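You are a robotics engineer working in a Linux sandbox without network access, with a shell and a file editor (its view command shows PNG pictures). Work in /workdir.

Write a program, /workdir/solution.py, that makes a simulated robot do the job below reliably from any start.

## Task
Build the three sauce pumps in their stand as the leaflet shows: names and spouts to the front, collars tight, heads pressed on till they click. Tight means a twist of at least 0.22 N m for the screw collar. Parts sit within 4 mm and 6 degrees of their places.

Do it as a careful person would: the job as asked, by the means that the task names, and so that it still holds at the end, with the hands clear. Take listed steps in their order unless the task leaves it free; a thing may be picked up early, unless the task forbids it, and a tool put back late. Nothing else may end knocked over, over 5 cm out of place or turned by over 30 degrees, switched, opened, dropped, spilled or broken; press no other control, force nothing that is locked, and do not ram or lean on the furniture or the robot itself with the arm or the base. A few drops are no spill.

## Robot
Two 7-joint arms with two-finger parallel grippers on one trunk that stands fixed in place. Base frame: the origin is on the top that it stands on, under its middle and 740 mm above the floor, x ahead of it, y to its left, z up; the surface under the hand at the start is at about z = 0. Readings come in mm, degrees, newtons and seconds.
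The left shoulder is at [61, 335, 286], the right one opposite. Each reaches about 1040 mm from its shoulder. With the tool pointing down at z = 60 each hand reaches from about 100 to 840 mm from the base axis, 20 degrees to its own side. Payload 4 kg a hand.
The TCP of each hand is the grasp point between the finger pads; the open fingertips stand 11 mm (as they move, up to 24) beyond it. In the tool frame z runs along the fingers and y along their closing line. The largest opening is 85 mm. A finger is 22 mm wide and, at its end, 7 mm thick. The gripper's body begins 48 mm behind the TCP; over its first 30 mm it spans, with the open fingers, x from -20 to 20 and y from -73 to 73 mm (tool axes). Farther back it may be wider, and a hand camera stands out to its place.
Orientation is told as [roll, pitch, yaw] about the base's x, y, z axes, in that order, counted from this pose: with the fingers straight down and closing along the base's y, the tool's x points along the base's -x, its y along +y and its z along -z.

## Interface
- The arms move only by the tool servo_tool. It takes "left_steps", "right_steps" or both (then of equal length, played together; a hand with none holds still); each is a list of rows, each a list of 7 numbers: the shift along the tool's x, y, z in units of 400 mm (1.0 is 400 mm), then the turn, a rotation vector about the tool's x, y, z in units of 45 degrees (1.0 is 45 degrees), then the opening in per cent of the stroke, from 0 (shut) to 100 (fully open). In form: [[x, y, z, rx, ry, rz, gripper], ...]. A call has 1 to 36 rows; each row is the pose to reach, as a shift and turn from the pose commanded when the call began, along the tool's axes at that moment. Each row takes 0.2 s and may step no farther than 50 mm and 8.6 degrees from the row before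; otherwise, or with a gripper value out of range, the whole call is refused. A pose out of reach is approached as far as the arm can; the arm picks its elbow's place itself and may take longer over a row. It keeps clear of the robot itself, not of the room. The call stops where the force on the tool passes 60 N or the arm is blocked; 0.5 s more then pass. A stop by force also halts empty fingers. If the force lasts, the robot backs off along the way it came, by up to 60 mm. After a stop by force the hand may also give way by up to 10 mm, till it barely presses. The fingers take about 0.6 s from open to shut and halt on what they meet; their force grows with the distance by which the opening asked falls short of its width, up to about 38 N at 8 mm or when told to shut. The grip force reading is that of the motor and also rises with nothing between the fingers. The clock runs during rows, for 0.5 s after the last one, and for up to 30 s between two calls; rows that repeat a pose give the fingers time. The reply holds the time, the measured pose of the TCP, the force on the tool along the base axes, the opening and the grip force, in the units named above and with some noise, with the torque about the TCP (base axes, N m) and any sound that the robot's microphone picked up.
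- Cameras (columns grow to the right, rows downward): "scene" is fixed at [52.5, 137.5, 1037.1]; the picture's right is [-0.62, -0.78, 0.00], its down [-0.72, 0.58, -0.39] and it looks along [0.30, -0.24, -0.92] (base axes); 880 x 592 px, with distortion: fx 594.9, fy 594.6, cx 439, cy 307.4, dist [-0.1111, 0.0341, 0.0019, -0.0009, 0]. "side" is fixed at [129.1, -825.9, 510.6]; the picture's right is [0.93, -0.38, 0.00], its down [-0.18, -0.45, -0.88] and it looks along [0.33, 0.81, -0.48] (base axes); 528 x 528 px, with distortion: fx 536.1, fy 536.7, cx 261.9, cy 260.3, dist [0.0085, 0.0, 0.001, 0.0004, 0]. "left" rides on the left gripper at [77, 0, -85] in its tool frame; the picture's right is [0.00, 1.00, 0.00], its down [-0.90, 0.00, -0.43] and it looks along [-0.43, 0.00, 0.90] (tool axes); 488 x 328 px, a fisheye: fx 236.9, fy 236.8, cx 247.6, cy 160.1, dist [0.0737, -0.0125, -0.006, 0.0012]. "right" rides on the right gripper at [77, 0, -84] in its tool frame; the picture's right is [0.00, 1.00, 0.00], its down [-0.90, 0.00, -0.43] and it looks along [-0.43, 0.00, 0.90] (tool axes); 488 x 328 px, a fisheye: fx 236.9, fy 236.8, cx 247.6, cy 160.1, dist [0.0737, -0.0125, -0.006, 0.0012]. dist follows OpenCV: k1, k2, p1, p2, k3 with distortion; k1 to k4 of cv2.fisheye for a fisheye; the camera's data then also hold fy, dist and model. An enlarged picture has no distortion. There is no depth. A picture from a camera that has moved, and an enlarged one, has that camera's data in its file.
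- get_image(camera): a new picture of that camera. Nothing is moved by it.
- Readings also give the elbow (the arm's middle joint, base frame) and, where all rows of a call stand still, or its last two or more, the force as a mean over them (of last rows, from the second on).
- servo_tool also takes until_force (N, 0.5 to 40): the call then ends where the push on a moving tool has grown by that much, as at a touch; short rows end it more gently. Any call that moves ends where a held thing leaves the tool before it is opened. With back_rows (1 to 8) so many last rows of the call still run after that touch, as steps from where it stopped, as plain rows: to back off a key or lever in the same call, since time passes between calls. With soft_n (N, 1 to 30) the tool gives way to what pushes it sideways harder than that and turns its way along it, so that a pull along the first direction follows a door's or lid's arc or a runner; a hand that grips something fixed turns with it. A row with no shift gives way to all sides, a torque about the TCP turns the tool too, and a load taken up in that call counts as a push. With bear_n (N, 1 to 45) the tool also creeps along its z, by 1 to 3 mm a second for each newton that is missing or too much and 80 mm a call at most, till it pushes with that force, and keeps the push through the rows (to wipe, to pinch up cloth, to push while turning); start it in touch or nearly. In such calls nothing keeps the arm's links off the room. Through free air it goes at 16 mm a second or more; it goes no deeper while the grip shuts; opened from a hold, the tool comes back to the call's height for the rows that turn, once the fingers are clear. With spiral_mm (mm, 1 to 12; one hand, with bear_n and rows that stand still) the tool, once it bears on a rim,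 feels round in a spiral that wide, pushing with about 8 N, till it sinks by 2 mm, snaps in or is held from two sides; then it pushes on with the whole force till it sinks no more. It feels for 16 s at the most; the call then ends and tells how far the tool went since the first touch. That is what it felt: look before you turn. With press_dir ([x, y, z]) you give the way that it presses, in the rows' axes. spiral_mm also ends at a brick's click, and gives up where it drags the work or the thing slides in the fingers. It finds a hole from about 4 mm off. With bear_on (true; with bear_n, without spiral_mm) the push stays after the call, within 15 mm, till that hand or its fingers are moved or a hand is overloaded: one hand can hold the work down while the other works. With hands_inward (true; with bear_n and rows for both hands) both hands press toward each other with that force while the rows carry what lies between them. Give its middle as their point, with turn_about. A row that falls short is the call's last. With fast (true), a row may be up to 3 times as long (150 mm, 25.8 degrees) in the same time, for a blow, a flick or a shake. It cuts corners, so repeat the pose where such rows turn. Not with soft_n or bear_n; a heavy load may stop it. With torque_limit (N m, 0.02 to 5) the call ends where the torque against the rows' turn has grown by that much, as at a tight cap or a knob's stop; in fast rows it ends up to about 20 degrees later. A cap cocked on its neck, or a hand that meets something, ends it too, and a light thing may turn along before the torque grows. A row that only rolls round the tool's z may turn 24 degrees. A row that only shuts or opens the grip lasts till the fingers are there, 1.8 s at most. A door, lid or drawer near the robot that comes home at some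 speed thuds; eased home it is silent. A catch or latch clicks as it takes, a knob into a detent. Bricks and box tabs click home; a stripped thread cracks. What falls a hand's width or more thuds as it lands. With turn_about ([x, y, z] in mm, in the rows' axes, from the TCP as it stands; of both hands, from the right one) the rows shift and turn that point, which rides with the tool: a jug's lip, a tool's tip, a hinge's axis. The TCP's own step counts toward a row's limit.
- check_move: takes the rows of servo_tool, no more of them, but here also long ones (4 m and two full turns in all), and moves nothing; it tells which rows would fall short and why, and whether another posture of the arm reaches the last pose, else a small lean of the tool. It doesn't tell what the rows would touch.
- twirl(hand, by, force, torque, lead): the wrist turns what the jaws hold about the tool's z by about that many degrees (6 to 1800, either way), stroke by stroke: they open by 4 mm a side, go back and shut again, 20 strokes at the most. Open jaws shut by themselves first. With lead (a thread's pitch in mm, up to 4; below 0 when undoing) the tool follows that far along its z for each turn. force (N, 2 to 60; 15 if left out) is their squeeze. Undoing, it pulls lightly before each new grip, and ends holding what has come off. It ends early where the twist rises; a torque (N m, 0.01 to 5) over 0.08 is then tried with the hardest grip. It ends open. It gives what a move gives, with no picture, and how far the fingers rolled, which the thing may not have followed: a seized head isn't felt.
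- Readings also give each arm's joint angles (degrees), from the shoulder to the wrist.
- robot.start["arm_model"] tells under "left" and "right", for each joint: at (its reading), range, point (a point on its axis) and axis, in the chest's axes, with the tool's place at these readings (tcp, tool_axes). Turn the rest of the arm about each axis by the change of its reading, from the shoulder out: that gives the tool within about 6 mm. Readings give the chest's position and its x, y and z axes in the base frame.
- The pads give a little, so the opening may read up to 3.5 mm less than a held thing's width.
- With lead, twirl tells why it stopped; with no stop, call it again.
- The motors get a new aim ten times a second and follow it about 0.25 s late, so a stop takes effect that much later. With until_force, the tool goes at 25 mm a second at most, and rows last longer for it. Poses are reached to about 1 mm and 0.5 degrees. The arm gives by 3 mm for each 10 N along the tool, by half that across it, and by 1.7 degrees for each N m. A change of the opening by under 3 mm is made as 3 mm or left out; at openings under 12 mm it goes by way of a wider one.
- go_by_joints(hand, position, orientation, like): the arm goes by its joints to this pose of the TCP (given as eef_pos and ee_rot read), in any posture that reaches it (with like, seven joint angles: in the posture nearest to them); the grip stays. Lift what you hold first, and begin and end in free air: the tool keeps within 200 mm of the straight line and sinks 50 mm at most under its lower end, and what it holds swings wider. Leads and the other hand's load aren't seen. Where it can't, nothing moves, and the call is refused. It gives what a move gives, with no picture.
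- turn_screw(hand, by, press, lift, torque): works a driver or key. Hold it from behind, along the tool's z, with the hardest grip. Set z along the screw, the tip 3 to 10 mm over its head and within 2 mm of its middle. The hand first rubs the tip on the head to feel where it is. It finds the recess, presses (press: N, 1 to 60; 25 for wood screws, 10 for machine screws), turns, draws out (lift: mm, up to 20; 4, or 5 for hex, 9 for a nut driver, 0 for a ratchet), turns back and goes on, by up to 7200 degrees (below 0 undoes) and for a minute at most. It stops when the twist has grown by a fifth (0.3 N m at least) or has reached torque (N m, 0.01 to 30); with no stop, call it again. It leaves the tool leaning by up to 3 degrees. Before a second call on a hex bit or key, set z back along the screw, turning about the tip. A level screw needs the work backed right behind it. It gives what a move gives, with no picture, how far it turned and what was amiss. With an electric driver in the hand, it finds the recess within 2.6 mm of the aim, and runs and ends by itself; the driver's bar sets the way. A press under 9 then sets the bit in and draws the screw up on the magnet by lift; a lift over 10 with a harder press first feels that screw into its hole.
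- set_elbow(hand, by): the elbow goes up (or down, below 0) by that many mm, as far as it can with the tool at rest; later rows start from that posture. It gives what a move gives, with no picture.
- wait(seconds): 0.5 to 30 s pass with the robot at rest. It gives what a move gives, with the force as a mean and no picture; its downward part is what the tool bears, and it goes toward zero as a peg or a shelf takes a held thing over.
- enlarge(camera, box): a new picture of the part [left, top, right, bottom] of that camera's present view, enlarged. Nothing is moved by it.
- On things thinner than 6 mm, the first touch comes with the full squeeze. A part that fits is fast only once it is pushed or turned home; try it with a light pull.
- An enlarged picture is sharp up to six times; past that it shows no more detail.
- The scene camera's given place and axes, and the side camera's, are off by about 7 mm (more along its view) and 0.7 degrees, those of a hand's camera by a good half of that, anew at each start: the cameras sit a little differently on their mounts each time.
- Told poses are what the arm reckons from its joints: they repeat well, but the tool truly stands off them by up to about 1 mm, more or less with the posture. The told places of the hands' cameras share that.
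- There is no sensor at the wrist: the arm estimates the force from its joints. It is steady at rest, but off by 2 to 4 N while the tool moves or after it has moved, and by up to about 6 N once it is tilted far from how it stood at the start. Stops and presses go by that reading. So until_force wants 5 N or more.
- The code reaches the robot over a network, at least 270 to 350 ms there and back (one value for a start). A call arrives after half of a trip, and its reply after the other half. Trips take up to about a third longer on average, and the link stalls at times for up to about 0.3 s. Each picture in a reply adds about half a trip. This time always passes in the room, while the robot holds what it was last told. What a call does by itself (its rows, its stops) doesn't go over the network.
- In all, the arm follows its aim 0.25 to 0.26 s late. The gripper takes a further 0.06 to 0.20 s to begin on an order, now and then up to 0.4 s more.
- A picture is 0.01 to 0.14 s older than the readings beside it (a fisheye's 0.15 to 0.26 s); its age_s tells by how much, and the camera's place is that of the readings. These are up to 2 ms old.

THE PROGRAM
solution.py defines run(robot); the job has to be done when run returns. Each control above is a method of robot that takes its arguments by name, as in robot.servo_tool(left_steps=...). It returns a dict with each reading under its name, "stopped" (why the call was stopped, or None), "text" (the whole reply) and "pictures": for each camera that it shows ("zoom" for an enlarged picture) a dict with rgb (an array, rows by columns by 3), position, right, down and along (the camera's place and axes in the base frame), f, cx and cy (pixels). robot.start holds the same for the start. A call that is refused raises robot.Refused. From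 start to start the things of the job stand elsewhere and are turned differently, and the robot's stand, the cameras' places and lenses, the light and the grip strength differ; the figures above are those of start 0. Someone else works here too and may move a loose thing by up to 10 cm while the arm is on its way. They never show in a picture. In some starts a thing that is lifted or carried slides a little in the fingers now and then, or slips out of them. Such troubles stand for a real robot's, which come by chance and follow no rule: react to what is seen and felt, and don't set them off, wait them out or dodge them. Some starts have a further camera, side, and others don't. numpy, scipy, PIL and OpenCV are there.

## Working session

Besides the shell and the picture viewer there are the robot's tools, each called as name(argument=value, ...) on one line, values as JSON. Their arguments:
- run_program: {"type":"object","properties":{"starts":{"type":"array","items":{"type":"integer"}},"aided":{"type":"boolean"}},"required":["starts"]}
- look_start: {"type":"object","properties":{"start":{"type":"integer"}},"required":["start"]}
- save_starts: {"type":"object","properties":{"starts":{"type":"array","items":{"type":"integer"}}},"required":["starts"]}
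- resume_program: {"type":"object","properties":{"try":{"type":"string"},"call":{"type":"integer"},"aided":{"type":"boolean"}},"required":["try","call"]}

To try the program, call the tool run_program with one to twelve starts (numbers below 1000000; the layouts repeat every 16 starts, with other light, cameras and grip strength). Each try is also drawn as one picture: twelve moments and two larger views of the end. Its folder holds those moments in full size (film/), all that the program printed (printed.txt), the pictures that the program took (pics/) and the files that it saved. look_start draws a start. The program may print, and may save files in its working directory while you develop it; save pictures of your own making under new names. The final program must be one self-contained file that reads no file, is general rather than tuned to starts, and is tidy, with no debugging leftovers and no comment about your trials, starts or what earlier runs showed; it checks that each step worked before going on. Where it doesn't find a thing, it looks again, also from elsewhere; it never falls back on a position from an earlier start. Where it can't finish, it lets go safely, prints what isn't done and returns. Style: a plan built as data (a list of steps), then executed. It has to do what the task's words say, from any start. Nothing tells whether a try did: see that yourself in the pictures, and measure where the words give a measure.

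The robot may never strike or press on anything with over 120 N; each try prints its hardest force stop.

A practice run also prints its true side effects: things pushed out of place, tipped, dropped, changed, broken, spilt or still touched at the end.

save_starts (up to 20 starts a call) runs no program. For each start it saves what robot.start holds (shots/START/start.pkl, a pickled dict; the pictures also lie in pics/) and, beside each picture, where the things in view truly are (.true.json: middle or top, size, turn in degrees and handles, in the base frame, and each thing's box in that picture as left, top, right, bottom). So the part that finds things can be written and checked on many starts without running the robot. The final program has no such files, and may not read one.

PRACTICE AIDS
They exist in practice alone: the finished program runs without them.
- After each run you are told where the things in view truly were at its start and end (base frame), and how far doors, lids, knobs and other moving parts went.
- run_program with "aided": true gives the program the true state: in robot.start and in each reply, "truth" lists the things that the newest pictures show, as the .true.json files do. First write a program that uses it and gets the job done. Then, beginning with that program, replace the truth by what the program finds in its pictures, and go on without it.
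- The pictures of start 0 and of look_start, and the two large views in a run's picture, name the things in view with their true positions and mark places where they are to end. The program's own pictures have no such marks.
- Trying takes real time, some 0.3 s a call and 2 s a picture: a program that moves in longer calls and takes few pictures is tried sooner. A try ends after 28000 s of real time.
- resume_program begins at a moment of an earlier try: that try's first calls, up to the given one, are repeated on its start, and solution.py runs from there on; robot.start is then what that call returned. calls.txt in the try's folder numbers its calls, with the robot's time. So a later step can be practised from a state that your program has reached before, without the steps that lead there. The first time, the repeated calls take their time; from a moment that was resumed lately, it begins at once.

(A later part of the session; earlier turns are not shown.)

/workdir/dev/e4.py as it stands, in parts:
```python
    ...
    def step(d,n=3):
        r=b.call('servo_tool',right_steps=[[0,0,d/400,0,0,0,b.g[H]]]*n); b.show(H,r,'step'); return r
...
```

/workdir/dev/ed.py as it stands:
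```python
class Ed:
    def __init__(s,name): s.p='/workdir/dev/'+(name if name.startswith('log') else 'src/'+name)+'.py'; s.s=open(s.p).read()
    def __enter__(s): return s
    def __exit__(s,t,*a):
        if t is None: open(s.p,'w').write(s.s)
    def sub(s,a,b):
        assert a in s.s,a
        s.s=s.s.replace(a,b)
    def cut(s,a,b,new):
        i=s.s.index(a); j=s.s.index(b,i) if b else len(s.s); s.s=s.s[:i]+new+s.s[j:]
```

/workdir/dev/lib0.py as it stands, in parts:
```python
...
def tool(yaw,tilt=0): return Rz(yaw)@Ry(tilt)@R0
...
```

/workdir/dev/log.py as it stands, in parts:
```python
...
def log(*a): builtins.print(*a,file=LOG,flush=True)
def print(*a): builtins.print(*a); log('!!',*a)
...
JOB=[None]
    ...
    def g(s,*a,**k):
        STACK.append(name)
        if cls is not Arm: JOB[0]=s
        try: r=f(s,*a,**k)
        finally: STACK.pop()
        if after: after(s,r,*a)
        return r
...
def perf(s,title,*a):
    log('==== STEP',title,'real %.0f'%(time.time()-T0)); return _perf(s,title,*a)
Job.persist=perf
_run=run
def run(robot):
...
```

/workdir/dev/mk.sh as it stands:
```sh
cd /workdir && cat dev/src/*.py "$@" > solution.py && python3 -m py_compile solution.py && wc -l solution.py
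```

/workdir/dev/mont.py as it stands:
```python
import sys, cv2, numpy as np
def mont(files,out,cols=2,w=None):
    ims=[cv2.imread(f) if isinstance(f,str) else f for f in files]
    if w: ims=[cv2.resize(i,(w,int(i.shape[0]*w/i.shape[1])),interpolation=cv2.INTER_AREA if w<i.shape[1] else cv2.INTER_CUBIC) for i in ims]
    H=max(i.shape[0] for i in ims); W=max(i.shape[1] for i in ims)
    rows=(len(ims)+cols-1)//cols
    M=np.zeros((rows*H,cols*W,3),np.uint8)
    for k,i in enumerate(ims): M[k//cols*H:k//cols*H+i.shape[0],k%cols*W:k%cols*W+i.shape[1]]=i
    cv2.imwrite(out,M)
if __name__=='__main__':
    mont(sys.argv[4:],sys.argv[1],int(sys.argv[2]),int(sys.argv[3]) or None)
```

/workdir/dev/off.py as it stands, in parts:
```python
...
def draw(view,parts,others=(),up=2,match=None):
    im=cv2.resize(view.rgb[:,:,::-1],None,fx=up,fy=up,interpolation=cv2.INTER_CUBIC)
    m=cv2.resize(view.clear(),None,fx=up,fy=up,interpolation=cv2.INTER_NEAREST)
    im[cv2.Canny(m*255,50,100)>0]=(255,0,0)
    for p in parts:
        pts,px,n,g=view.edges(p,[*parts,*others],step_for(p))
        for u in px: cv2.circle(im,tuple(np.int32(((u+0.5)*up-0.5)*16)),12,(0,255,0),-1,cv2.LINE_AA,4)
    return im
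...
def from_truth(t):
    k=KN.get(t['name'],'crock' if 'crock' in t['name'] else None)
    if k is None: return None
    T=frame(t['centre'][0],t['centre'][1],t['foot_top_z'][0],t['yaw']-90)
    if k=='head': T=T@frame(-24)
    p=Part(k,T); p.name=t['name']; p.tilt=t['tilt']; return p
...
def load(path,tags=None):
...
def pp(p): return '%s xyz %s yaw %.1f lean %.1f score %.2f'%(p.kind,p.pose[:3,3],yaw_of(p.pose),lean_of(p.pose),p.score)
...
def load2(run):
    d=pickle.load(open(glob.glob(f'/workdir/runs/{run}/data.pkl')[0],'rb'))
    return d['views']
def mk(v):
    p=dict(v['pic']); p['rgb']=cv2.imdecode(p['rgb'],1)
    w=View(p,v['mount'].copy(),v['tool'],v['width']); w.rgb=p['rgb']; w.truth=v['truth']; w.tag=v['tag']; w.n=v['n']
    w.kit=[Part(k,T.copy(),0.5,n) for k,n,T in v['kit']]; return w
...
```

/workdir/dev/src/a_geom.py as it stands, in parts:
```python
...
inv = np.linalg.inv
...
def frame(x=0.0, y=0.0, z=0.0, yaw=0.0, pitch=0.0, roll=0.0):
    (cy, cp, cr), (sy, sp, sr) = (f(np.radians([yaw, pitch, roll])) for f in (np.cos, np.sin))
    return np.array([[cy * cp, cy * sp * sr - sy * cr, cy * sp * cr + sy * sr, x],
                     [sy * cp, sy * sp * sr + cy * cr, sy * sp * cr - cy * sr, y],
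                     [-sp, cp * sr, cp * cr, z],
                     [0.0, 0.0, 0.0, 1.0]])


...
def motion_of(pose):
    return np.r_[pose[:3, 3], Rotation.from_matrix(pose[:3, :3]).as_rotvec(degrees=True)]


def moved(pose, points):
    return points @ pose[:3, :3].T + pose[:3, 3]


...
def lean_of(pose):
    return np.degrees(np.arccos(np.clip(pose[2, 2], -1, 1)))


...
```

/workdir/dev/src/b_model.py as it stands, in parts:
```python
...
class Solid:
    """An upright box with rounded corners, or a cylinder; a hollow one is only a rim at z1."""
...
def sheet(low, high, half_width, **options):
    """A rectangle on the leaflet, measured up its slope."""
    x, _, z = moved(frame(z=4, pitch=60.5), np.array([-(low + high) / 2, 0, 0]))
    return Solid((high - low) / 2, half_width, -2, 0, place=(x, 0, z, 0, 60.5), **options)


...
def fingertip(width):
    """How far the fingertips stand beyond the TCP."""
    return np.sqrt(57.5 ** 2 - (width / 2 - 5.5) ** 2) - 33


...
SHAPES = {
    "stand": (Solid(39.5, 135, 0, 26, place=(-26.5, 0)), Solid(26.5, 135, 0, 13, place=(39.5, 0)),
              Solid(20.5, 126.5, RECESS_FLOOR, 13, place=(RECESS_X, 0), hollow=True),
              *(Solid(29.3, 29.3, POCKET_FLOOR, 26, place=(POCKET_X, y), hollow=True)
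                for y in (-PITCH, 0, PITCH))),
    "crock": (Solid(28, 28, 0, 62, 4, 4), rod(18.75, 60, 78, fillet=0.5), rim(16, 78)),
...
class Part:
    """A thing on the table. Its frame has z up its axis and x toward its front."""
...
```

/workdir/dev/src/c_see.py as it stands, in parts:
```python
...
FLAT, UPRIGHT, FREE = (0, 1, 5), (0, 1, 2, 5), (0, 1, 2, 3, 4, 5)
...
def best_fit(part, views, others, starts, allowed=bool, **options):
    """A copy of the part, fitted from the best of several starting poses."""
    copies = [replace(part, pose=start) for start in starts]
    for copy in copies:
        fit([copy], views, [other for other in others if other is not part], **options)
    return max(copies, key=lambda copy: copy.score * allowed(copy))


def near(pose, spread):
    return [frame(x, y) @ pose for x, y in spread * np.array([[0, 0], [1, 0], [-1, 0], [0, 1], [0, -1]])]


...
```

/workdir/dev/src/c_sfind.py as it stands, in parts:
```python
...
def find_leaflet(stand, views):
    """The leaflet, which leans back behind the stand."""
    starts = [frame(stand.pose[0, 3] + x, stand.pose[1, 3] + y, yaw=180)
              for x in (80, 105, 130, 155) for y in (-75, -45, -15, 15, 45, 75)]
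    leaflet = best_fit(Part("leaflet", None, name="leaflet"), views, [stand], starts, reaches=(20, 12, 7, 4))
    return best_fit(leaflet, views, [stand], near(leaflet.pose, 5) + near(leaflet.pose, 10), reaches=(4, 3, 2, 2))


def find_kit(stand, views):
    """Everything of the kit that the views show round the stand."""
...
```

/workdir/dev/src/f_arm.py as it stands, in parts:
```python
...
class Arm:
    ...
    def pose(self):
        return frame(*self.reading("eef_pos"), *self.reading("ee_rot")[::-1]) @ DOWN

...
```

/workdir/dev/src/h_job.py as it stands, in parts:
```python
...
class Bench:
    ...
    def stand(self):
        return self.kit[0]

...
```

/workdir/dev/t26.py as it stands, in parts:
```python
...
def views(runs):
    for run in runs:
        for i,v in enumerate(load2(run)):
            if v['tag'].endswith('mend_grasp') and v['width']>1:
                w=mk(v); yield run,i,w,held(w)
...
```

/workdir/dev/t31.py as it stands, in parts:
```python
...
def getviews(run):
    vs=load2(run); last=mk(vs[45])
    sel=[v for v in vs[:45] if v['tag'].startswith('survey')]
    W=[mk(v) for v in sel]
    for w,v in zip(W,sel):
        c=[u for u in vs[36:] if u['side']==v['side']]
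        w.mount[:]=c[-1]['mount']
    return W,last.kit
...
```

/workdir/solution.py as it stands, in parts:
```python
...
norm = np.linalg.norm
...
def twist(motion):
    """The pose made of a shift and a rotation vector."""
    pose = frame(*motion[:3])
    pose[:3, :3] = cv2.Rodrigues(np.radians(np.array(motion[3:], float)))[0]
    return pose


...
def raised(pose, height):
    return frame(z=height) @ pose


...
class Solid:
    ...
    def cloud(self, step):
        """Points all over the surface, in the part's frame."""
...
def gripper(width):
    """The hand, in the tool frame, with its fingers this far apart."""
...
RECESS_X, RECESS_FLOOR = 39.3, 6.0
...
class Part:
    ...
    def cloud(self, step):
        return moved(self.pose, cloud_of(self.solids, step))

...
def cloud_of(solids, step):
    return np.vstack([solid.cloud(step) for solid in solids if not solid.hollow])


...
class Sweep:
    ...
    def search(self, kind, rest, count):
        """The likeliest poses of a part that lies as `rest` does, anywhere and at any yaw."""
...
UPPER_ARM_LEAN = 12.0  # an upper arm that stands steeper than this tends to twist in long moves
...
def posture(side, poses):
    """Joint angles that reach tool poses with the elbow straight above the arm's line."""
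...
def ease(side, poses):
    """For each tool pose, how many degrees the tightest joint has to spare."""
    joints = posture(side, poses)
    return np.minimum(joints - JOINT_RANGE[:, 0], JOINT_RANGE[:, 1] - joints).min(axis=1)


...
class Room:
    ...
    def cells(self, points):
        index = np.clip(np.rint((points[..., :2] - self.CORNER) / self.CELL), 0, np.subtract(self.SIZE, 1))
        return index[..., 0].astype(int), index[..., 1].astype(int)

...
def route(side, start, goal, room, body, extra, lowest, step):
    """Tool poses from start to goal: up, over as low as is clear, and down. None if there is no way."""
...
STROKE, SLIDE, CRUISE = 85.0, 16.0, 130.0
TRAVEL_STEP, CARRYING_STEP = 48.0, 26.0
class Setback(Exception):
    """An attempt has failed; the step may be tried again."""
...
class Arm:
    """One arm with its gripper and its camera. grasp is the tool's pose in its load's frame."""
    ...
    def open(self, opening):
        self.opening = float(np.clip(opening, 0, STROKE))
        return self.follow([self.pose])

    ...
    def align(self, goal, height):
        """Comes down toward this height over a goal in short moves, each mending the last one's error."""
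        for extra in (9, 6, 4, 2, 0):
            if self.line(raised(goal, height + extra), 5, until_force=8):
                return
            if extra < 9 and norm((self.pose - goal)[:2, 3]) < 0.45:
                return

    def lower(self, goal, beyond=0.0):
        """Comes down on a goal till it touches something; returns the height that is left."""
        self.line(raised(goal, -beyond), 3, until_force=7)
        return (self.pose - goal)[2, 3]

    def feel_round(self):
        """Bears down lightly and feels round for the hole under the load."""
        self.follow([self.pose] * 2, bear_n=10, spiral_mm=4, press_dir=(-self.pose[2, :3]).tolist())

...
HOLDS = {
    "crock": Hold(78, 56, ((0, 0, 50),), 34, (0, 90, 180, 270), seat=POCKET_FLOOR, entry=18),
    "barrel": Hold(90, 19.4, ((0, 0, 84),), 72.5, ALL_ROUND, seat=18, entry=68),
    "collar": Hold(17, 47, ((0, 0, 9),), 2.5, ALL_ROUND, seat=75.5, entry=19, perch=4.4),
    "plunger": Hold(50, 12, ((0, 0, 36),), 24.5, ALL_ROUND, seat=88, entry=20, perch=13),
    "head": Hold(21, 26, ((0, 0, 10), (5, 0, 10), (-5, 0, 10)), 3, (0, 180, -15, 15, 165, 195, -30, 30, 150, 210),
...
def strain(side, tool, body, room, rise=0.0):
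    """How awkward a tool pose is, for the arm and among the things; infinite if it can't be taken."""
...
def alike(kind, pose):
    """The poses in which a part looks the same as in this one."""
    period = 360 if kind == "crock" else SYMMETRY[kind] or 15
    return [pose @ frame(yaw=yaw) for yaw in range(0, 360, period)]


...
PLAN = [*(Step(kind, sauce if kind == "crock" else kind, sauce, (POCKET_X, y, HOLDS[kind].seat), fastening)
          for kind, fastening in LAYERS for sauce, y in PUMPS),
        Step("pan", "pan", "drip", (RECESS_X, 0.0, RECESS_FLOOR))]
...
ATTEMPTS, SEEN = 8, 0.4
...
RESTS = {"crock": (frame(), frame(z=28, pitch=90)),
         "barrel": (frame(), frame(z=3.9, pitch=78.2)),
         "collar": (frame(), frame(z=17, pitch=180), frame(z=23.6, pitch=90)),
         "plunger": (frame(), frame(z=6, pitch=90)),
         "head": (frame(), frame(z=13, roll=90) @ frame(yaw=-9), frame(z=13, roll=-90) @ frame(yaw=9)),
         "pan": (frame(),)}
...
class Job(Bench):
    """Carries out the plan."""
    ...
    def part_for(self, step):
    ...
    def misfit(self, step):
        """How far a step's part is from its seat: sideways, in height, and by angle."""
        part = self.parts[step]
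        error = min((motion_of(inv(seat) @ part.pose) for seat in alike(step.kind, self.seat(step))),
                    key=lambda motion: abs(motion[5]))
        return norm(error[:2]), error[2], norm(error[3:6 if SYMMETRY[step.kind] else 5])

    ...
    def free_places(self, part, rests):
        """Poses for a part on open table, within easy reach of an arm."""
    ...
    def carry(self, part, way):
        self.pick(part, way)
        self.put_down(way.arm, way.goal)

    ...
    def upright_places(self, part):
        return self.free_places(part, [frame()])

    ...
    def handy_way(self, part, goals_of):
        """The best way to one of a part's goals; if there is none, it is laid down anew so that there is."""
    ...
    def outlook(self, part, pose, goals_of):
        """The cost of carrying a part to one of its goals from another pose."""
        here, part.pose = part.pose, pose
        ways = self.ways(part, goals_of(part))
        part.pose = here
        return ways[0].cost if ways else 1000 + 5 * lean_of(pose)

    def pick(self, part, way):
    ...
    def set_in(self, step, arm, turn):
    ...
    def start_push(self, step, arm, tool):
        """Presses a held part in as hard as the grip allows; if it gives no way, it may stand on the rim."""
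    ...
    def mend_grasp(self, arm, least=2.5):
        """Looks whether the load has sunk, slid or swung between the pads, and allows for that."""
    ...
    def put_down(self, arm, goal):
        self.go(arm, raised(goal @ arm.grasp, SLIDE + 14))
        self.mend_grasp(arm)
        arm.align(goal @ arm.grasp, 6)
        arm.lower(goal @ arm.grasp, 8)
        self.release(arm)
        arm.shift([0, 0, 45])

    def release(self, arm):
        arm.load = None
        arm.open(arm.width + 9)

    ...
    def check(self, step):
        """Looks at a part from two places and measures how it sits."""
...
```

```bash
cd /workdir && cat > dev/e.py <<'E'
import sys; sys.path.insert(0,'dev')
from ed import Ed
with Ed('b_model') as e:
    e.sub('frame(z=4, pitch=60.5)','frame(z=6, pitch=60.5)')
with Ed('c_sfind') as e:
    e.cut('def find_leaflet(','def find_kit(','''def find_leaflet(stand, views):
    """The leaflet, which leans back behind the stand. Its panels alone would also fit a column aside."""
    starts = [frame(stand.pose[0, 3] + x, stand.pose[1, 3] + y, yaw=180)
              for x in (80, 105, 130, 155) for y in (-75, -45, -15, 15, 45, 75)]
    leaflet = best_fit(Part("leaflet", None, name="leaflet"), views, [stand], starts, reaches=(20, 12, 7, 4))
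    for shifts in ((-COLUMN, 0, COLUMN), (-7, 0, 7)):
        starts = [leaflet.pose @ frame(x, y, yaw=yaw) for x in (-6, 0, 6) for y in shifts for yaw in (-2, 0, 2)]
        leaflet = best_fit(leaflet, views, [stand], starts, reaches=(10, 6, 4, 3, 2))
    return leaflet


''')
with Ed('b_model') as e:
    e.sub('PITCH = 88.0\n','PITCH, COLUMN = 88.0, 100.7\n')
    e.sub('sheet(94, 270, 100.7, hollow=True)','sheet(94, 270, COLUMN, hollow=True)')
E
python dev/e.py; cat > dev/t32.py <<'E'
import sys; sys.path.insert(0,'dev')
from t31 import *
for run in sys.argv[1:]:
    W,kit=getviews(run); t=time.time()
    f=find_leaflet(kit[0],W); t1=time.time()-t
    print(run,pp(f),'was',kit[1].pose[:2,3],'%.0f s'%t1,flush=True)
E
(OMP_NUM_THREADS=1 python dev/t32.py 017_start67 017_start7 013_start2 013_start7 017_start73 & OMP_NUM_THREADS=1 python dev/t32.py 015_start67 017_start64 015_start65 014_start79 017_start78; wait)
```

```text
017_start67 leaflet xyz [516.   -65.47   0.  ] yaw 177.8 lean 0.0 score 0.64 was [516.38 -71.41] 24 s
015_start67 leaflet xyz [516.35 -65.05   0.  ] yaw 177.9 lean 0.0 score 0.60 was [516.01 -71.56] 24 s
017_start7 leaflet xyz [ 492.07 -397.      0.  ] yaw -178.3 lean 0.0 score 0.53 was [ 495.22 -504.83] 20 s
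017_start64 leaflet xyz [544.8  -13.69   0.  ] yaw -179.5 lean 0.0 score 0.56 was [545.82 -13.19] 23 s
015_start65 leaflet xyz [ 541.06 -420.55    0.  ] yaw -179.9 lean 0.0 score 0.65 was [ 541.89 -420.73] 20 s
013_start2 leaflet xyz [541.02 -20.73   0.  ] yaw -179.9 lean 0.0 score 0.66 was [535.73 -20.88] 24 s
013_start7 leaflet xyz [ 492.2  -398.13    0.  ] yaw -178.2 lean 0.0 score 0.55 was [ 487.53 -396.33] 21 s
014_start79 leaflet xyz [543.5   -1.51   0.  ] yaw 179.6 lean 0.0 score 0.70 was [544.42  -1.14] 23 s
017_start78 leaflet xyz [ 541.4  -520.56    0.  ] yaw -179.8 lean 0.0 score 0.71 was [ 542.45 -521.27] 19 s
017_start73 leaflet xyz [ 543.13 -475.91    0.  ] yaw 179.5 lean 0.0 score 0.74 was [ 544.33 -476.69] 23 s
```

```bash
cd /workdir && cat > dev/t33.py <<'E'
import sys; sys.path.insert(0,'dev')
from t26 import *
ims=[]
for run,i,w,part in views(sys.argv[1:]):
    if part.kind!='pan': continue
    closing=w.tool[:3,1]
    pads=frame(*moved(w.tool,np.array([0,0,fingertip(w.width)-5])),yaw=np.degrees(np.arctan2(-closing[0],closing[1])))
    t=[t for t in w.truth if t['name']=='drip pan'][0]
    out=[]
    for fr in ((3,),(1,2,5),(2,3),(0,2,3),(0,2,3,4),FREE):
        starts=[pads@frame(0,0,-s,roll=r)@inv(pads)@part.pose for s in ((0,3,-3) if 2 in fr else (0,)) for r in ((-3,3) if 3 in fr else (0,))]
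        f=best_fit(part,[w],[],starts,freedom=fr,axes=pads,reaches=(3,2,1.5,1,1))
        err=pads[:3,:3].T@(moved(f.pose,np.array([0,0,9.]))-t['centre'])
        out.append('%.2f %s L%.0f'%(f.score,err.round().astype(int),lean_of(f.pose)))
    print(run[-7:],i,'tilt',t['tilt'],'prior',(pads[:3,:3].T@(moved(part.pose,np.array([0,0,9.]))-t['centre'])).round().astype(int),*out,sep=' | ',flush=True)
    if len(ims)<6: ims.append(draw(w,[f],up=1))
mont(ims,'dev/o.png',3,440)
E
OMP_NUM_THREADS=1 python dev/t33.py 017_start68 017_start7 017_start73 015_start65
```

```text
start68 | 170 | tilt | 3 | prior | [ 0 -1  0] | 0.72 [ 0 -1 -1] L4 | 0.74 [ 0 -1 -3] L0 | 0.76 [ 0 -1 -2] L4 | 0.76 [ 0 -1 -2] L4 | 0.76 [ 0 -1 -2] L4 | 0.77 [ 0 -1 -2] L4
start68 | 173 | tilt | 8 | prior | [ 4 -1  4] | 0.60 [ 4 -1  4] L2 | 0.63 [ 4 -1  0] L0 | 0.67 [ 4 -1 -2] L1 | 0.67 [ 5 -1 -2] L1 | 0.72 [ 5 -1  0] L4 | 0.75 [ 5 -1 -2] L5
start68 | 177 | tilt | 3 | prior | [ 3 -1 -7] | 0.72 [ 3 -2 -5] L6 | 0.75 [ 3  0 -2] L0 | 0.74 [ 3 -1 -4] L3 | 0.74 [ 3 -1 -4] L3 | 0.74 [ 3 -1 -4] L3 | 0.77 [ 3  0 -3] L2
_start7 | 145 | tilt | 3 | prior | [0 0 1] | 0.47 [0 0 0] L3 | 0.50 [ 0 -1  0] L0 | 0.48 [0 0 0] L3 | 0.55 [1 0 0] L3 | 0.53 [1 1 1] L5 | 0.60 [1 0 3] L1
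start73 | 145 | tilt | 3 | prior | [ 0 -1  1] | 0.50 [ 0  0 -1] L6 | 0.48 [ 0 -2 -3] L0 | 0.56 [0 0 1] L10 | 0.58 [1 0 0] L9 | 0.59 [ 0  0 -1] L9 | 0.58 [ 0  0 -1] L9
start73 | 148 | tilt | 3 | prior | [ 5  2 -5] | 0.56 [ 5  2 -6] L2 | 0.57 [ 5  1 -4] L0 | 0.57 [ 5  2 -5] L3 | 0.65 [ 3  2 -5] L3 | 0.64 [ 3  2 -7] L3 | 0.64 [ 3  2 -7] L5
start73 | 151 | tilt | 4 | prior | [ 7  1 -3] | 0.59 [ 7  1 -4] L3 | 0.61 [ 7  1 -4] L0 | 0.60 [ 7  1 -4] L2 | 0.60 [ 7  1 -4] L2 | 0.61 [ 8  1 -4] L2 | 0.61 [ 7  1 -4] L3
start73 | 154 | tilt | 3 | prior | [ 4  1 -3] | 0.64 [ 4  1 -4] L3 | 0.63 [ 4  1 -4] L0 | 0.65 [ 4  1 -3] L4 | 0.66 [ 4  1 -3] L4 | 0.67 [ 4  1 -2] L4 | 0.68 [ 4  1 -2] L4
start73 | 157 | tilt | 3 | prior | [ 0 -1 -3] | 0.65 [ 0 -1 -4] L2 | 0.70 [ 0 -1 -5] L0 | 0.68 [ 0 -1 -5] L4 | 0.69 [ 0 -1 -5] L3 | 0.69 [ 0 -1 -2] L4 | 0.75 [ 0 -1 -4] L3
start73 | 160 | tilt | 3 | prior | [ 1 -1 -2] | 0.64 [ 1 -1 -4] L6 | 0.72 [ 1 -1 -4] L0 | 0.68 [ 1  0 -4] L8 | 0.68 [ 1  0 -4] L8 | 0.68 [ 1  0 -3] L7 | 0.76 [ 0  0 -2] L5
start73 | 163 | tilt | 3 | prior | [ 2 -1 -4] | 0.67 [ 2 -1 -4] L2 | 0.72 [ 2  0 -4] L0 | 0.74 [ 2 -2 -6] L6 | 0.74 [ 3 -2 -6] L6 | 0.74 [ 3 -2 -6] L6 | 0.77 [ 3  0 -2] L4
start73 | 166 | tilt | 3 | prior | [ 4  1 -4] | 0.60 [ 4  2 -3] L2 | 0.68 [ 4  1 -1] L0 | 0.65 [ 4  1 -3] L1 | 0.66 [ 3  1 -2] L1 | 0.68 [2 1 0] L5 | 0.72 [2 0 0] L3
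start73 | 169 | tilt | 3 | prior | [ 3 -1 -5] | 0.60 [ 3 -1 -4] L2 | 0.61 [ 3 -1 -3] L0 | 0.61 [ 3 -1 -4] L0 | 0.62 [ 3 -1 -4] L1 | 0.63 [ 3 -1 -3] L0 | 0.62 [ 3 -1 -4] L3
start73 | 172 | tilt | 3 | prior | [-1 -3 -4] | 0.63 [-1 -2 -6] L5 | 0.59 [-1 -2 -6] L0 | 0.66 [-1 -1 -5] L5 | 0.66 [ 0 -1 -4] L5 | 0.66 [ 0 -1 -5] L5 | 0.67 [ 0 -1 -6] L5
start73 | 175 | tilt | 3 | prior | [ 4  1 -6] | 0.61 [ 4  2 -4] L6 | 0.64 [ 4  0 -3] L0 | 0.64 [ 4  1 -3] L0 | 0.70 [ 3  1 -3] L0 | 0.71 [ 3  1 -4] L1 | 0.72 [ 3  0 -3] L1
start73 | 178 | tilt | 3 | prior | [ 2  1 -3] | 0.66 [ 2  1 -4] L4 | 0.69 [ 2  1 -5] L0 | 0.68 [ 2  1 -6] L4 | 0.70 [ 2  2 -6] L2 | 0.71 [ 2  1 -7] L4 | 0.71 [ 2  1 -5] L3
start73 | 181 | tilt | 3 | prior | [0 1 0] | 0.67 [ 0  1 -1] L4 | 0.65 [ 0  1 -1] L0 | 0.68 [ 0  1 -2] L5 | 0.71 [ 0  1 -2] L5 | 0.71 [ 0  1 -2] L5 | 0.74 [0 0 1] L4
start73 | 184 | tilt | 3 | prior | [ 5  1 -5] | 0.63 [ 5  2 -4] L3 | 0.64 [ 5  1 -4] L0 | 0.63 [ 5  1 -4] L2 | 0.64 [ 5  1 -4] L2 | 0.64 [ 5  2 -4] L2 | 0.66 [ 5  1 -3] L3
start73 | 187 | tilt | 3 | prior | [ 3  0 -6] | 0.56 [ 3  1 -5] L4 | 0.69 [ 3  0 -3] L0 | 0.63 [ 3  0 -3] L4 | 0.64 [ 3  0 -3] L4 | 0.67 [ 1  0 -3] L3 | 0.68 [ 1  0 -3] L1
start73 | 190 | tilt | 3 | prior | [ 2  0 -1] | 0.61 [ 2  0 -1] L0 | 0.61 [ 2  0 -1] L0 | 0.62 [ 2  0 -2] L0 | 0.63 [ 2  0 -2] L0 | 0.61 [ 2  0 -2] L0 | 0.69 [ 2  0 -2] L2
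start73 | 193 | tilt | 3 | prior | [ 6 -1 -2] | 0.60 [ 6 -1 -3] L5 | 0.60 [ 5 -1 -3] L0 | 0.61 [ 6  0 -2] L6 | 0.61 [ 6 -1 -2] L6 | 0.61 [ 6 -1 -3] L6 | 0.63 [ 5 -1 -3] L5
start73 | 196 | tilt | 3 | prior | [ 0  0 -1] | 0.72 [ 0  0 -3] L4 | 0.71 [ 0  0 -3] L0 | 0.73 [ 0  0 -2] L4 | 0.74 [ 3  0 -2] L4 | 0.73 [ 2  0 -2] L4 | 0.76 [ 1  0 -2] L4
start73 | 199 | tilt | 3 | prior | [ 1 -2 -2] | 0.61 [ 1 -1 -3] L4 | 0.68 [ 1 -1 -1] L0 | 0.66 [ 1 -2 -6] L1 | 0.65 [ 2 -2 -6] L1 | 0.65 [ 2 -2 -6] L2 | 0.71 [ 1 -1 -3] L2
start73 | 202 | tilt | 3 | prior | [ 2 -1 -1] | 0.52 [ 2 -1 -1] L1 | 0.62 [2 0 0] L0 | 0.68 [2 0 1] L5 | 0.68 [2 0 1] L5 | 0.69 [2 0 1] L5 | 0.69 [2 0 1] L5
start73 | 205 | tilt | 3 | prior | [ 1  1 -1] | 0.57 [ 1  1 -2] L2 | 0.62 [1 1 0] L0 | 0.64 [1 0 0] L5 | 0.63 [1 0 0] L5 | 0.64 [1 0 0] L5 | 0.66 [1 0 0] L3
start73 | 208 | tilt | 3 | prior | [ 1  3 -2] | 0.64 [ 1  3 -2] L1 | 0.65 [ 1  3 -1] L0 | 0.66 [ 1  2 -1] L1 | 0.67 [-1  2 -4] L1 | 0.68 [-1  2 -4] L1 | 0.69 [-1  2 -2] L2
start73 | 211 | tilt | 3 | prior | [ 2  1 -1] | 0.61 [ 2  0 -2] L3 | 0.62 [ 2  1 -1] L0 | 0.63 [ 2  0 -1] L5 | 0.63 [1 0 0] L6 | 0.63 [1 0 0] L6 | 0.64 [1 0 0] L4
start73 | 214 | tilt | 3 | prior | [-1  1 -1] | 0.67 [-1  0 -1] L3 | 0.59 [-1  0 -2] L0 | 0.68 [-1  0 -1] L3 | 0.69 [ 0  0 -1] L3 | 0.70 [ 0  0 -1] L3 | 0.70 [ 0  0 -1] L4
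start65 | 153 | tilt | 4 | prior | [ 1 -1  0] | 0.45 [ 1 -1 -1] L3 | 0.53 [1 0 0] L1 | 0.51 [1 0 0] L7 | 0.50 [1 0 0] L6 | 0.52 [1 0 1] L7 | 0.57 [2 0 1] L4
start65 | 157 | tilt | 3 | prior | [1 1 0] | 0.56 [ 1  1 -1] L6 | 0.55 [ 1  1 -1] L0 | 0.59 [ 1  1 -2] L5 | 0.57 [ 0  1 -3] L5 | 0.57 [ 0  1 -2] L5 | 0.60 [ 0  0 -1] L3
start65 | 158 | tilt | 4 | prior | [0 1 1] | 0.54 [0 1 0] L4 | 0.55 [0 1 0] L0 | 0.58 [ 0  1 -1] L2 | 0.60 [ 0  1 -1] L2 | 0.60 [ 0  1 -1] L3 | 0.61 [0 1 0] L4
```

View /workdir/dev/o.png

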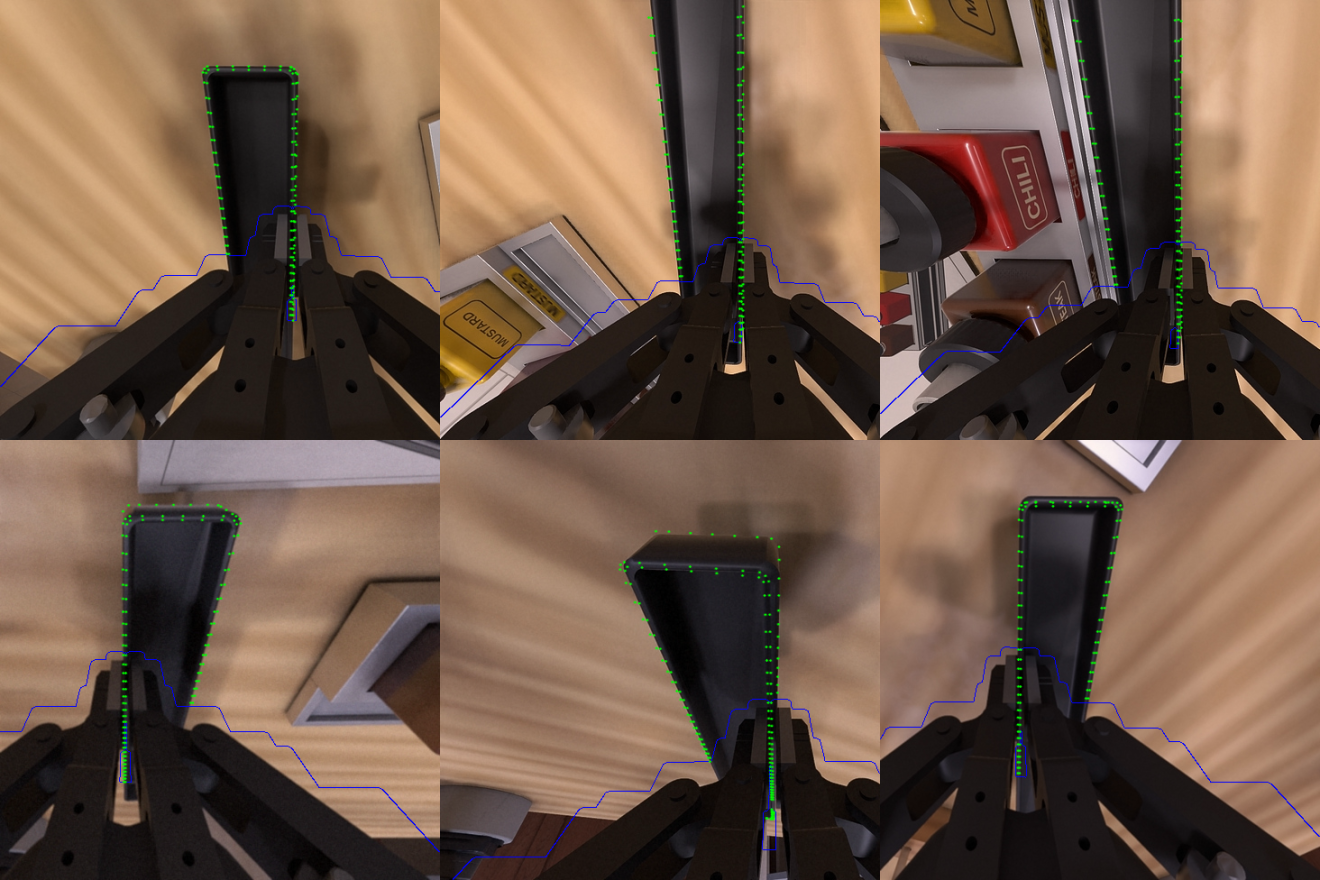

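```bash
cd /workdir && cat > dev/t34.py <<'E'
import sys; sys.path.insert(0,'dev')
from off import *
variants={'old':SHAPES['pan'],
 'a':(Solid(18.1,124.1,0,16,3,1),Solid(19,125,16,18,3,drawn=False),Solid(19,125,16,18,3,hollow=True),Solid(17.6,123.6,2,18,2,hollow=True)),
 'b':(Solid(18.1,124.1,0,16,3,2),Solid(19,125,15,18,4),Solid(17.3,123.3,2,18,2,hollow=True)),
 'c':(Solid(18,124,0,17,4,1.5),Solid(19,125,16.5,18,4),),
 'd':(Solid(18,124,0,17,4,1.5),Solid(19,125,16.5,18,4),Solid(17,123,2,18,2,hollow=True)),
 'e':(Solid(17.5,123.5,0,17,4,1.5),Solid(18.7,124.7,16.5,18,4),Solid(17,123,2,18,2,hollow=True))}
pairs=[]
for run in ('017_start68','017_start7','017_start73','017_start74','017_start67','015_start65'):
    vs=load2(run); k=0
    for i in range(len(vs)-1):
        if vs[i]['tag'].endswith('pick') and vs[i+1]['tag'].endswith('pick') and abs(vs[i]['width']-21)<1.5 and k<3:
            t=[t for t in vs[i]['truth'] if t['name']=='drip pan']
            if t and t[0]['tilt']==0: pairs.append(([mk(vs[i]),mk(vs[i+1])],from_truth(t[0]))); k+=1
print(len(pairs))
for name,shape in variants.items():
    SHAPES['pan']=shape; R=[]
    for W,tp in pairs:
        f=best_fit(tp,W,[],near(tp.pose,2)); g=best_fit(tp,W,[],near(tp.pose,2),freedom=UPRIGHT)
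        e=motion_of(inv(tp.pose)@f.pose); side=np.sign((inv(tp.pose)@W[1].pose)[1,3]-(inv(tp.pose)@W[1].tool)[1,3])
        R.append([f.score,e[0],e[1]*side,e[5],g.pose[2,3]])
    R=np.array(R); print(name,'mean',R.mean(0),'sd',R.std(0))
E
OMP_NUM_THREADS=1 python dev/t34.py
```

```text
14
old mean [ 0.72 -0.12 -0.15 -0.02 -0.18] sd [0.06 0.69 0.9  0.28 0.39]
a mean [ 0.73 -0.18 -0.36 -0.05 -0.33] sd [0.05 0.69 0.76 0.23 0.56]
b mean [ 0.78 -0.12 -0.13 -0.07 -0.34] sd [0.06 0.73 0.81 0.31 0.44]
c mean [ 0.84 -0.11 -0.02 -0.04 -0.37] sd [0.05 0.67 0.87 0.34 1.95]
d mean [ 0.81 -0.13 -0.21 -0.06  0.27] sd [0.06 0.71 0.75 0.33 0.49]
e mean [ 0.77 -0.12 -0.01 -0.06  1.28] sd [0.06 0.72 0.75 0.34 0.48]
```

```bash
cd /workdir && cat > dev/e.py <<'E'
import sys; sys.path.insert(0,'dev')
from ed import Ed
with Ed('b_model') as e:
    e.sub('''(Solid(19, 125, 0, 18, 3), Solid(17.8, 123.8, 2, 18, 2, hollow=True))''','''(Solid(18, 124, 0, 17, 4, 1.5), Solid(19, 125, 16.5, 18, 4), Solid(17, 123, 2, 18, 2, hollow=True))''')
with Ed('e_room') as e:
    e.sub('''        self.from_robot = cv2.distanceTransform(np.uint8(robot == 0), cv2.DIST_L2, 3) * self.CELL
''','''        self.from_robot = self.distance_to(robot > 0) - self.distance_to(robot == 0)
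''')
    e.sub('''            outside = np.ones(self.SIZE, np.uint8)
''','''            inside = np.zeros(self.SIZE, np.uint8)
''')
    e.sub('''cv2.fillConvexPoly(outside, cv2.convexHull(np.int32(np.c_[self.cells(kit)][:, ::-1])), 0)''','''cv2.fillConvexPoly(inside, cv2.convexHull(np.int32(np.c_[self.cells(kit)][:, ::-1])), 1)''')
    e.sub('''self.beyond = cv2.distanceTransform(outside, cv2.DIST_L2, 3) * self.CELL''','''self.beyond = self.distance_to(inside)''')
    e.sub('''        self.heights = [np.maximum(cv2.dilate(height, disc), robot) for disc in discs]
''','''        self.heights = [cv2.dilate(height, disc) for disc in discs]

    def distance_to(self, cells):
        return cv2.distanceTransform(np.uint8(cells == 0), cv2.DIST_L2, 3) * self.CELL
''')
    e.sub('''        bare = np.uint8((self.heights[0] == 0) & (self.beyond < 40))
        return cv2.distanceTransform(bare, cv2.DIST_L2, 3)[self.cells(spots)] * self.CELL
''','''        return self.distance_to((self.heights[0] > 0) | (self.beyond > 40) | (self.from_robot < 0))[self.cells(spots)]
''')
    e.sub('''                    if (points[..., 2] > height[cells] + 1.5).all()], default=0)''','''                    if (points[..., 2] > height[cells] + 1.5).all() and self.from_robot[cells].min() > 0], default=0)''')
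    e.sub('''        spare, squeeze = ease(side, poses).min(), max(35 - room.from_robot[room.cells(points)].min(), 0)
        if spare > min(0, ease(side, [start, goal]).min()) - 3:
            steep = max(UPPER_ARM_LEAN - posture(side, poses)[:, 1].min(), 0)
''','''        spare, aloof = ease(side, poses).min(), room.from_robot[room.cells(points)].min(axis=1)
        if spare > min(0, ease(side, [start, goal]).min()) - 3 and aloof.min() > min(8, aloof[0], aloof[-1]) - 4:
            steep, squeeze = max(UPPER_ARM_LEAN - posture(side, poses)[:, 1].min(), 0), max(35 - aloof.min(), 0)
''')
with Ed('g_hold') as e:
    e.sub('''    """How a kind of part is gripped and set in. Heights count from the part's foot."""''','''    """How a kind of part is gripped and set in.

    It is gripped at one of its points, from one of its turns, with the fingertips no lower than
    lowest over its foot. Its foot ends at the height seat in the stand. Counted from there, it
    meets its hole's rim at entry, may halt at perch till it is made fast, and may be let go
    below loose. A shift in the fingers counts as seen if it exceeds blur.
    """''')
    e.sub('''    perch: float = 0.0
    run_up: float = 0.0
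''','''    perch: float = 0.0
    loose: float = 3.5
    run_up: float = 0.0
    blur: float = 2.5
''')
    e.sub('entry=19, perch=4.4)','entry=19, perch=4.4, loose=8)')
    e.sub('entry=20, perch=13)','entry=20, perch=17.5, loose=19)')
    e.sub('entry=8, perch=7.3)','entry=8, perch=7.3, loose=10.8)')
    e.sub('''(13,))), 8, (90, 270),
                seat=RECESS_FLOOR, entry=10, run_up=25)''','''(13,))), 8.7, (90, 270),
                seat=RECESS_FLOOR, entry=10, loose=9, run_up=25, blur=12)''')
with Ed('h_job') as e:
    e.cut('        if len(views) > 1:\n            tipped','        if found.score > SEEN:','''        if len(views) > 1:
            tipped = [found.pose @ frame(z=40) @ twist([0, 0, 0, *turn[:2, 3], 0]) @ frame(z=-40)
                      for turn in near(frame(), 7)]
            higher = best_fit(part, views, self.kit, [raised(found.pose, z) for z in (0, 4, -4)], freedom=UPRIGHT)
            askew = best_fit(part, views, self.kit, tipped, freedom=FREE, reaches=(6, 4, 2.5, 1.5, 1, 1))
            found = max((found, 0), (higher, 0.05), (askew, 0.11), key=lambda pair: pair[0].score - pair[1])[0]
''')
    e.sub('''        return sorted(ways, key=lambda way: way.cost)

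''','''        return sorted(ways, key=lambda way: way.cost)

    def passable(self, part, ways):
        """The first of some ways on which the arm has room to carry the part, if there is one."""
        room, hold = self.room(part), HOLDS[part.kind]
        for way in ways[:30]:
            body = np.vstack([cloud_of(gripper(round(hold.width)), 12),
                              moved(inv(way.grasp), cloud_of(part.solids, 12))])
            goal = raised(way.goal @ way.grasp, hold.entry + 24)
            if route(way.arm.side, part.pose @ way.grasp, goal, room, body, SLIDE, 0, CARRYING_STEP):
                return way
        return None

''')
    e.sub('''        for way in self.ways(part, self.upright_places(part))[:1]:
            self.carry(part, way)
''','''        self.carry(part, self.handy_way(part, self.upright_places))
''')
    e.cut('''            for way in self.ways(part, goals_of(part)):''','''        raise Setback("no hand can take it as it lies")''','''            way = self.passable(part, self.ways(part, goals_of(part)))
            if way:
                return way
            ways = self.ways(part, self.free_places(part, RESTS[part.kind]))
            distinct = {id(way.goal): way for way in reversed(ways)}.values()
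            way = self.passable(part, sorted(distinct, key=lambda way: way.cost + self.outlook(part, way.goal, goals_of)))
            if not way:
                break
            self.carry(part, way)
''')
    e.cut('''            self.mend_grasp(arm, 1 if trial else 2.5)''','''            print(f"{step}: it stops''','''            self.mend_grasp(arm, 0.4 if trial else 1)
            arm.align(tool(), hold.entry + 2)
            arm.lower(tool(), 3)
            if step.fastening == "push" and left() < hold.entry + 3:
                self.start_push(step, arm, tool())
            elif step.kind == "pan" or (left() > hold.loose and not self.mend_grasp(arm)):
                arm.feel_round()
            if left() < hold.loose:
                return self.release(arm)
''')
    e.sub('''    def mend_grasp(self, arm, least=2.5):''','''    def mend_grasp(self, arm, caution=1.0):''')
    e.sub('''.max() > least''','''.max() > caution * HOLDS[part.kind].blur''')
    e.sub('''        arm.lower(goal @ arm.grasp, 8)
        self.release(arm)
''','''        arm.lower(goal @ arm.grasp, 8)
        arm.load.pose = goal
        self.release(arm)
''')
    e.cut('''        for arm in self.arms:
            if arm.load is not None:
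                room, hand = self.room(), cloud_of(gripper(round(arm.width + 8)), 10)''','''    # Making fast''','''        for arm in (arm for arm in self.arms if arm.load is not None):
            room, hand = self.room(), cloud_of(gripper(round(arm.width + 8)), 10)
            places = sorted(self.free_places(arm.load, RESTS[arm.load.kind]), key=lambda goal: (
                strain(arm.side, goal @ arm.grasp, hand, room) + lean_of(goal)
                + norm(motion_of(inv(arm.pose) @ goal @ arm.grasp)) / 20))
            for goal in places[:12:3]:
                with suppress(Blocked):
                    self.put_down(arm, goal)
                    break
            else:
                raise Setback("there is no way to put it down")

''')
E
python dev/e.py
cat > dev/res.py <<'E'
"""python dev/res.py RUN STEP [experiment.py]: builds solution.py so that it carries on from that step of that run."""
import sys,re,pickle,base64,subprocess
sys.path.insert(0,'dev')
from off import *
run,title=sys.argv[1:3]
L=open(f'runs/{run}/log.txt').read()
i=L.index('==== STEP '+title)
calls=re.findall(r'^   #(\d+) ([lr]) ',L[:i],re.M); n=int(calls[-1][0])
vs=load2(run); v=[v for v in vs if v['n']>n+1][0]
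first=[v for v in vs if not v['tag'].startswith('survey')][0]
mounts={s:[u for u in vs if u['side']==s][-1]['mount'] for s in ('left','right')}
for s in mounts: mounts[s]=twist(eval(re.search(r'mount %s (.*)'%s,L)[1]))
state=dict(kit=v['kit'],first=first['kit'],mounts=mounts,title=title)
open('dev/state.py','w').write('STATE=%r\n'%base64.b64encode(pickle.dumps(state))+'''
import base64
def resumed(robot):
    st=pickle.loads(base64.b64decode(STATE))
    robot.start['pictures']={s:robot.get_image(camera=s)['pictures'][s] for s in ('left','right')}
    job=Job(robot); JOB[0]=job
    job.kit=[Part(k,T,0.5,n) for k,n,T in st['kit']]
    job.worktop=np.vstack([Part(k,T).cloud(100) for k,n,T in st['first']])
    for a in job.arms: a.mount[:]=st['mounts'][a.side]; a.opening=min(a.width,STROKE)
    k=[str(s) for s in PLAN].index(st['title'])
    for s in PLAN[:k]:
        seat=job.stand.pose@frame(*s.place)
        job.parts[s]=min((p for p in job.kit if p.name==s.name),key=lambda p:norm((p.pose-seat)[:3,3])); job.fast.add(s); job.named.add(job.parts[s])
    return job,PLAN[k:]
def _run(robot):
    job,todo=resumed(robot)
    job.survey=job.make_room=lambda:None
    globals()['Job']=lambda robot:job; globals()['PLAN']=todo
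    _first(robot)
''')
subprocess.run('cat dev/log.py dev/state.py %s > dev/app.py; sh dev/mk.sh dev/app.py'%' '.join(sys.argv[3:]),shell=True)
print('resume',run,'call',n)
E
sed -i 's/^_run=run$/_run=_first=run/' dev/log.py
cat > dev/x2.py <<'E'
def _run(robot):
    job,todo=resumed(robot); step=todo[0]; part=job.part_for(step); seat=job.seat
    def truth():
        t=[t for t in robot.get_image(camera='right')['truth']+robot.get_image(camera='left')['truth'] if t['name']=='drip pan']
        return t and (moved(inv(seat(step)),np.array(t[0]['centre'])-[0,0,9]),t[0]['tilt'],t[0]['foot_top_z'],t[0]['yaw'])
    feel=Arm.feel_round
    for off,spiral in (((0,0),1),((0,3.5),1),((3,0),1),((-3,-2),1),((0,-4),0),((0,4),0),((3.5,0),0),((0,0),0)):
        try:
            job.tried=[]; job.seat=seat
            way=job.handy_way(part,lambda p:alike('pan',seat(step)))
            job.pick(part,way)
            job.seat=lambda s:seat(s)@frame(*off)
            Arm.feel_round=feel if spiral else (lambda a:None)
            job.set_in(step,way.arm,inv(seat(step))@way.goal)
            job.seat=seat; z=way.arm.pose[2,3]
            try: job.check(step)
            finally: print('OFF',off,spiral,'z %.1f'%z,truth(),np.array(job.misfit(step)))
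        except Setback as s: print(s)
E
OMP_NUM_THREADS=1 python dev/res.py 017_start73 'drip pan' dev/x2.py
```

```text
1769 solution.py
resume 017_start73 call 594
```

resume_program(try="017_start73", call=594, aided=true)

```text
start 73: the program ran to its end; ended at 1404 s after 44 calls; force stops 0; side effects: none; picture: runs/018_start73/film.png
truly, at the start (base frame, mm): pump stand middle [456.0, -471.0, 13.0], turned -90.0 degrees; steak crock middle [567.0, -68.0, 39.0], turned -115.0 degrees; pump barrel middle [127.0, -656.0, 45.0], turned -28.0 degrees; pump plunger middle [322.0, -701.0, 30.0], turned -92.0 degrees; chili crock middle [450.0, -243.0, 39.0], turned -86.0 degrees; pump barrel middle [600.0, -758.0, 45.0], turned 24.0 degrees; pump plunger middle [388.0, -704.0, 30.0], turned -92.0 degrees; mustard crock middle [563.0, -179.0, 39.0], turned -156.0 degrees; pump barrel middle [519.0, -749.0, 45.0], turned -159.0 degrees; pump plunger middle [454.0, -706.0, 30.0], turned -92.0 degrees; drip pan middle [216.0, -473.0, 9.0], turned 32.0 degrees; screw collar middle [384.0, -106.0, 9.0], turned -117.0 degrees; pump head middle [237.0, -651.0, 11.0], turned -115.0 degrees; screw collar middle [334.0, -277.0, 9.0], turned 108.0 degrees; pump head middle [373.0, -640.0, 11.0], turned -94.0 degrees; screw collar middle [191.0, -242.0, 9.0], turned -102.0 degrees
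truly, at the end (base frame, mm): pump stand middle [456.0, -471.0, 13.0], turned -90.0 degrees; steak crock middle [482.0, -384.0, 47.0], turned -89.0 degrees; pump barrel middle [481.0, -559.0, 63.0], turned -87.0 degrees; pump plunger middle [481.0, -559.0, 113.0], turned -30.0 degrees; chili crock middle [481.0, -472.0, 47.0], turned -90.0 degrees; pump barrel middle [481.0, -473.0, 63.0], turned -97.0 degrees; pump plunger middle [481.0, -472.0, 113.0], turned -15.0 degrees; mustard crock middle [481.0, -559.0, 47.0], turned -90.0 degrees; pump barrel middle [482.0, -383.0, 63.0], turned 127.0 degrees; pump plunger middle [482.0, -384.0, 113.0], turned -61.0 degrees; drip pan middle [417.0, -472.0, 15.0], turned -91.0 degrees; screw collar middle [481.0, -559.0, 84.0], turned 82.0 degrees; pump head middle [457.0, -559.0, 141.0], turned -90.0 degrees; screw collar middle [482.0, -384.0, 84.0], turned -96.0 degrees; pump head middle [457.0, -472.0, 141.0], turned -91.0 degrees; screw collar middle [481.0, -472.0, 84.0], turned 129.0 degrees
OFF (0, 0) 1 z 39.5 (array([-0.3,  0.8,  0. ]), 0, [6.0, 24.0], -91.0) [ 4.1 -0.9  1.7]
the right arm stopped on its way: out of reach
no hand can take it as it lies
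no hand can take it as it lies
no hand can take it as it lies
no hand can take it as it lies
no hand can take it as it lies
no hand can take it as it lies
no hand can take it as it lies
```

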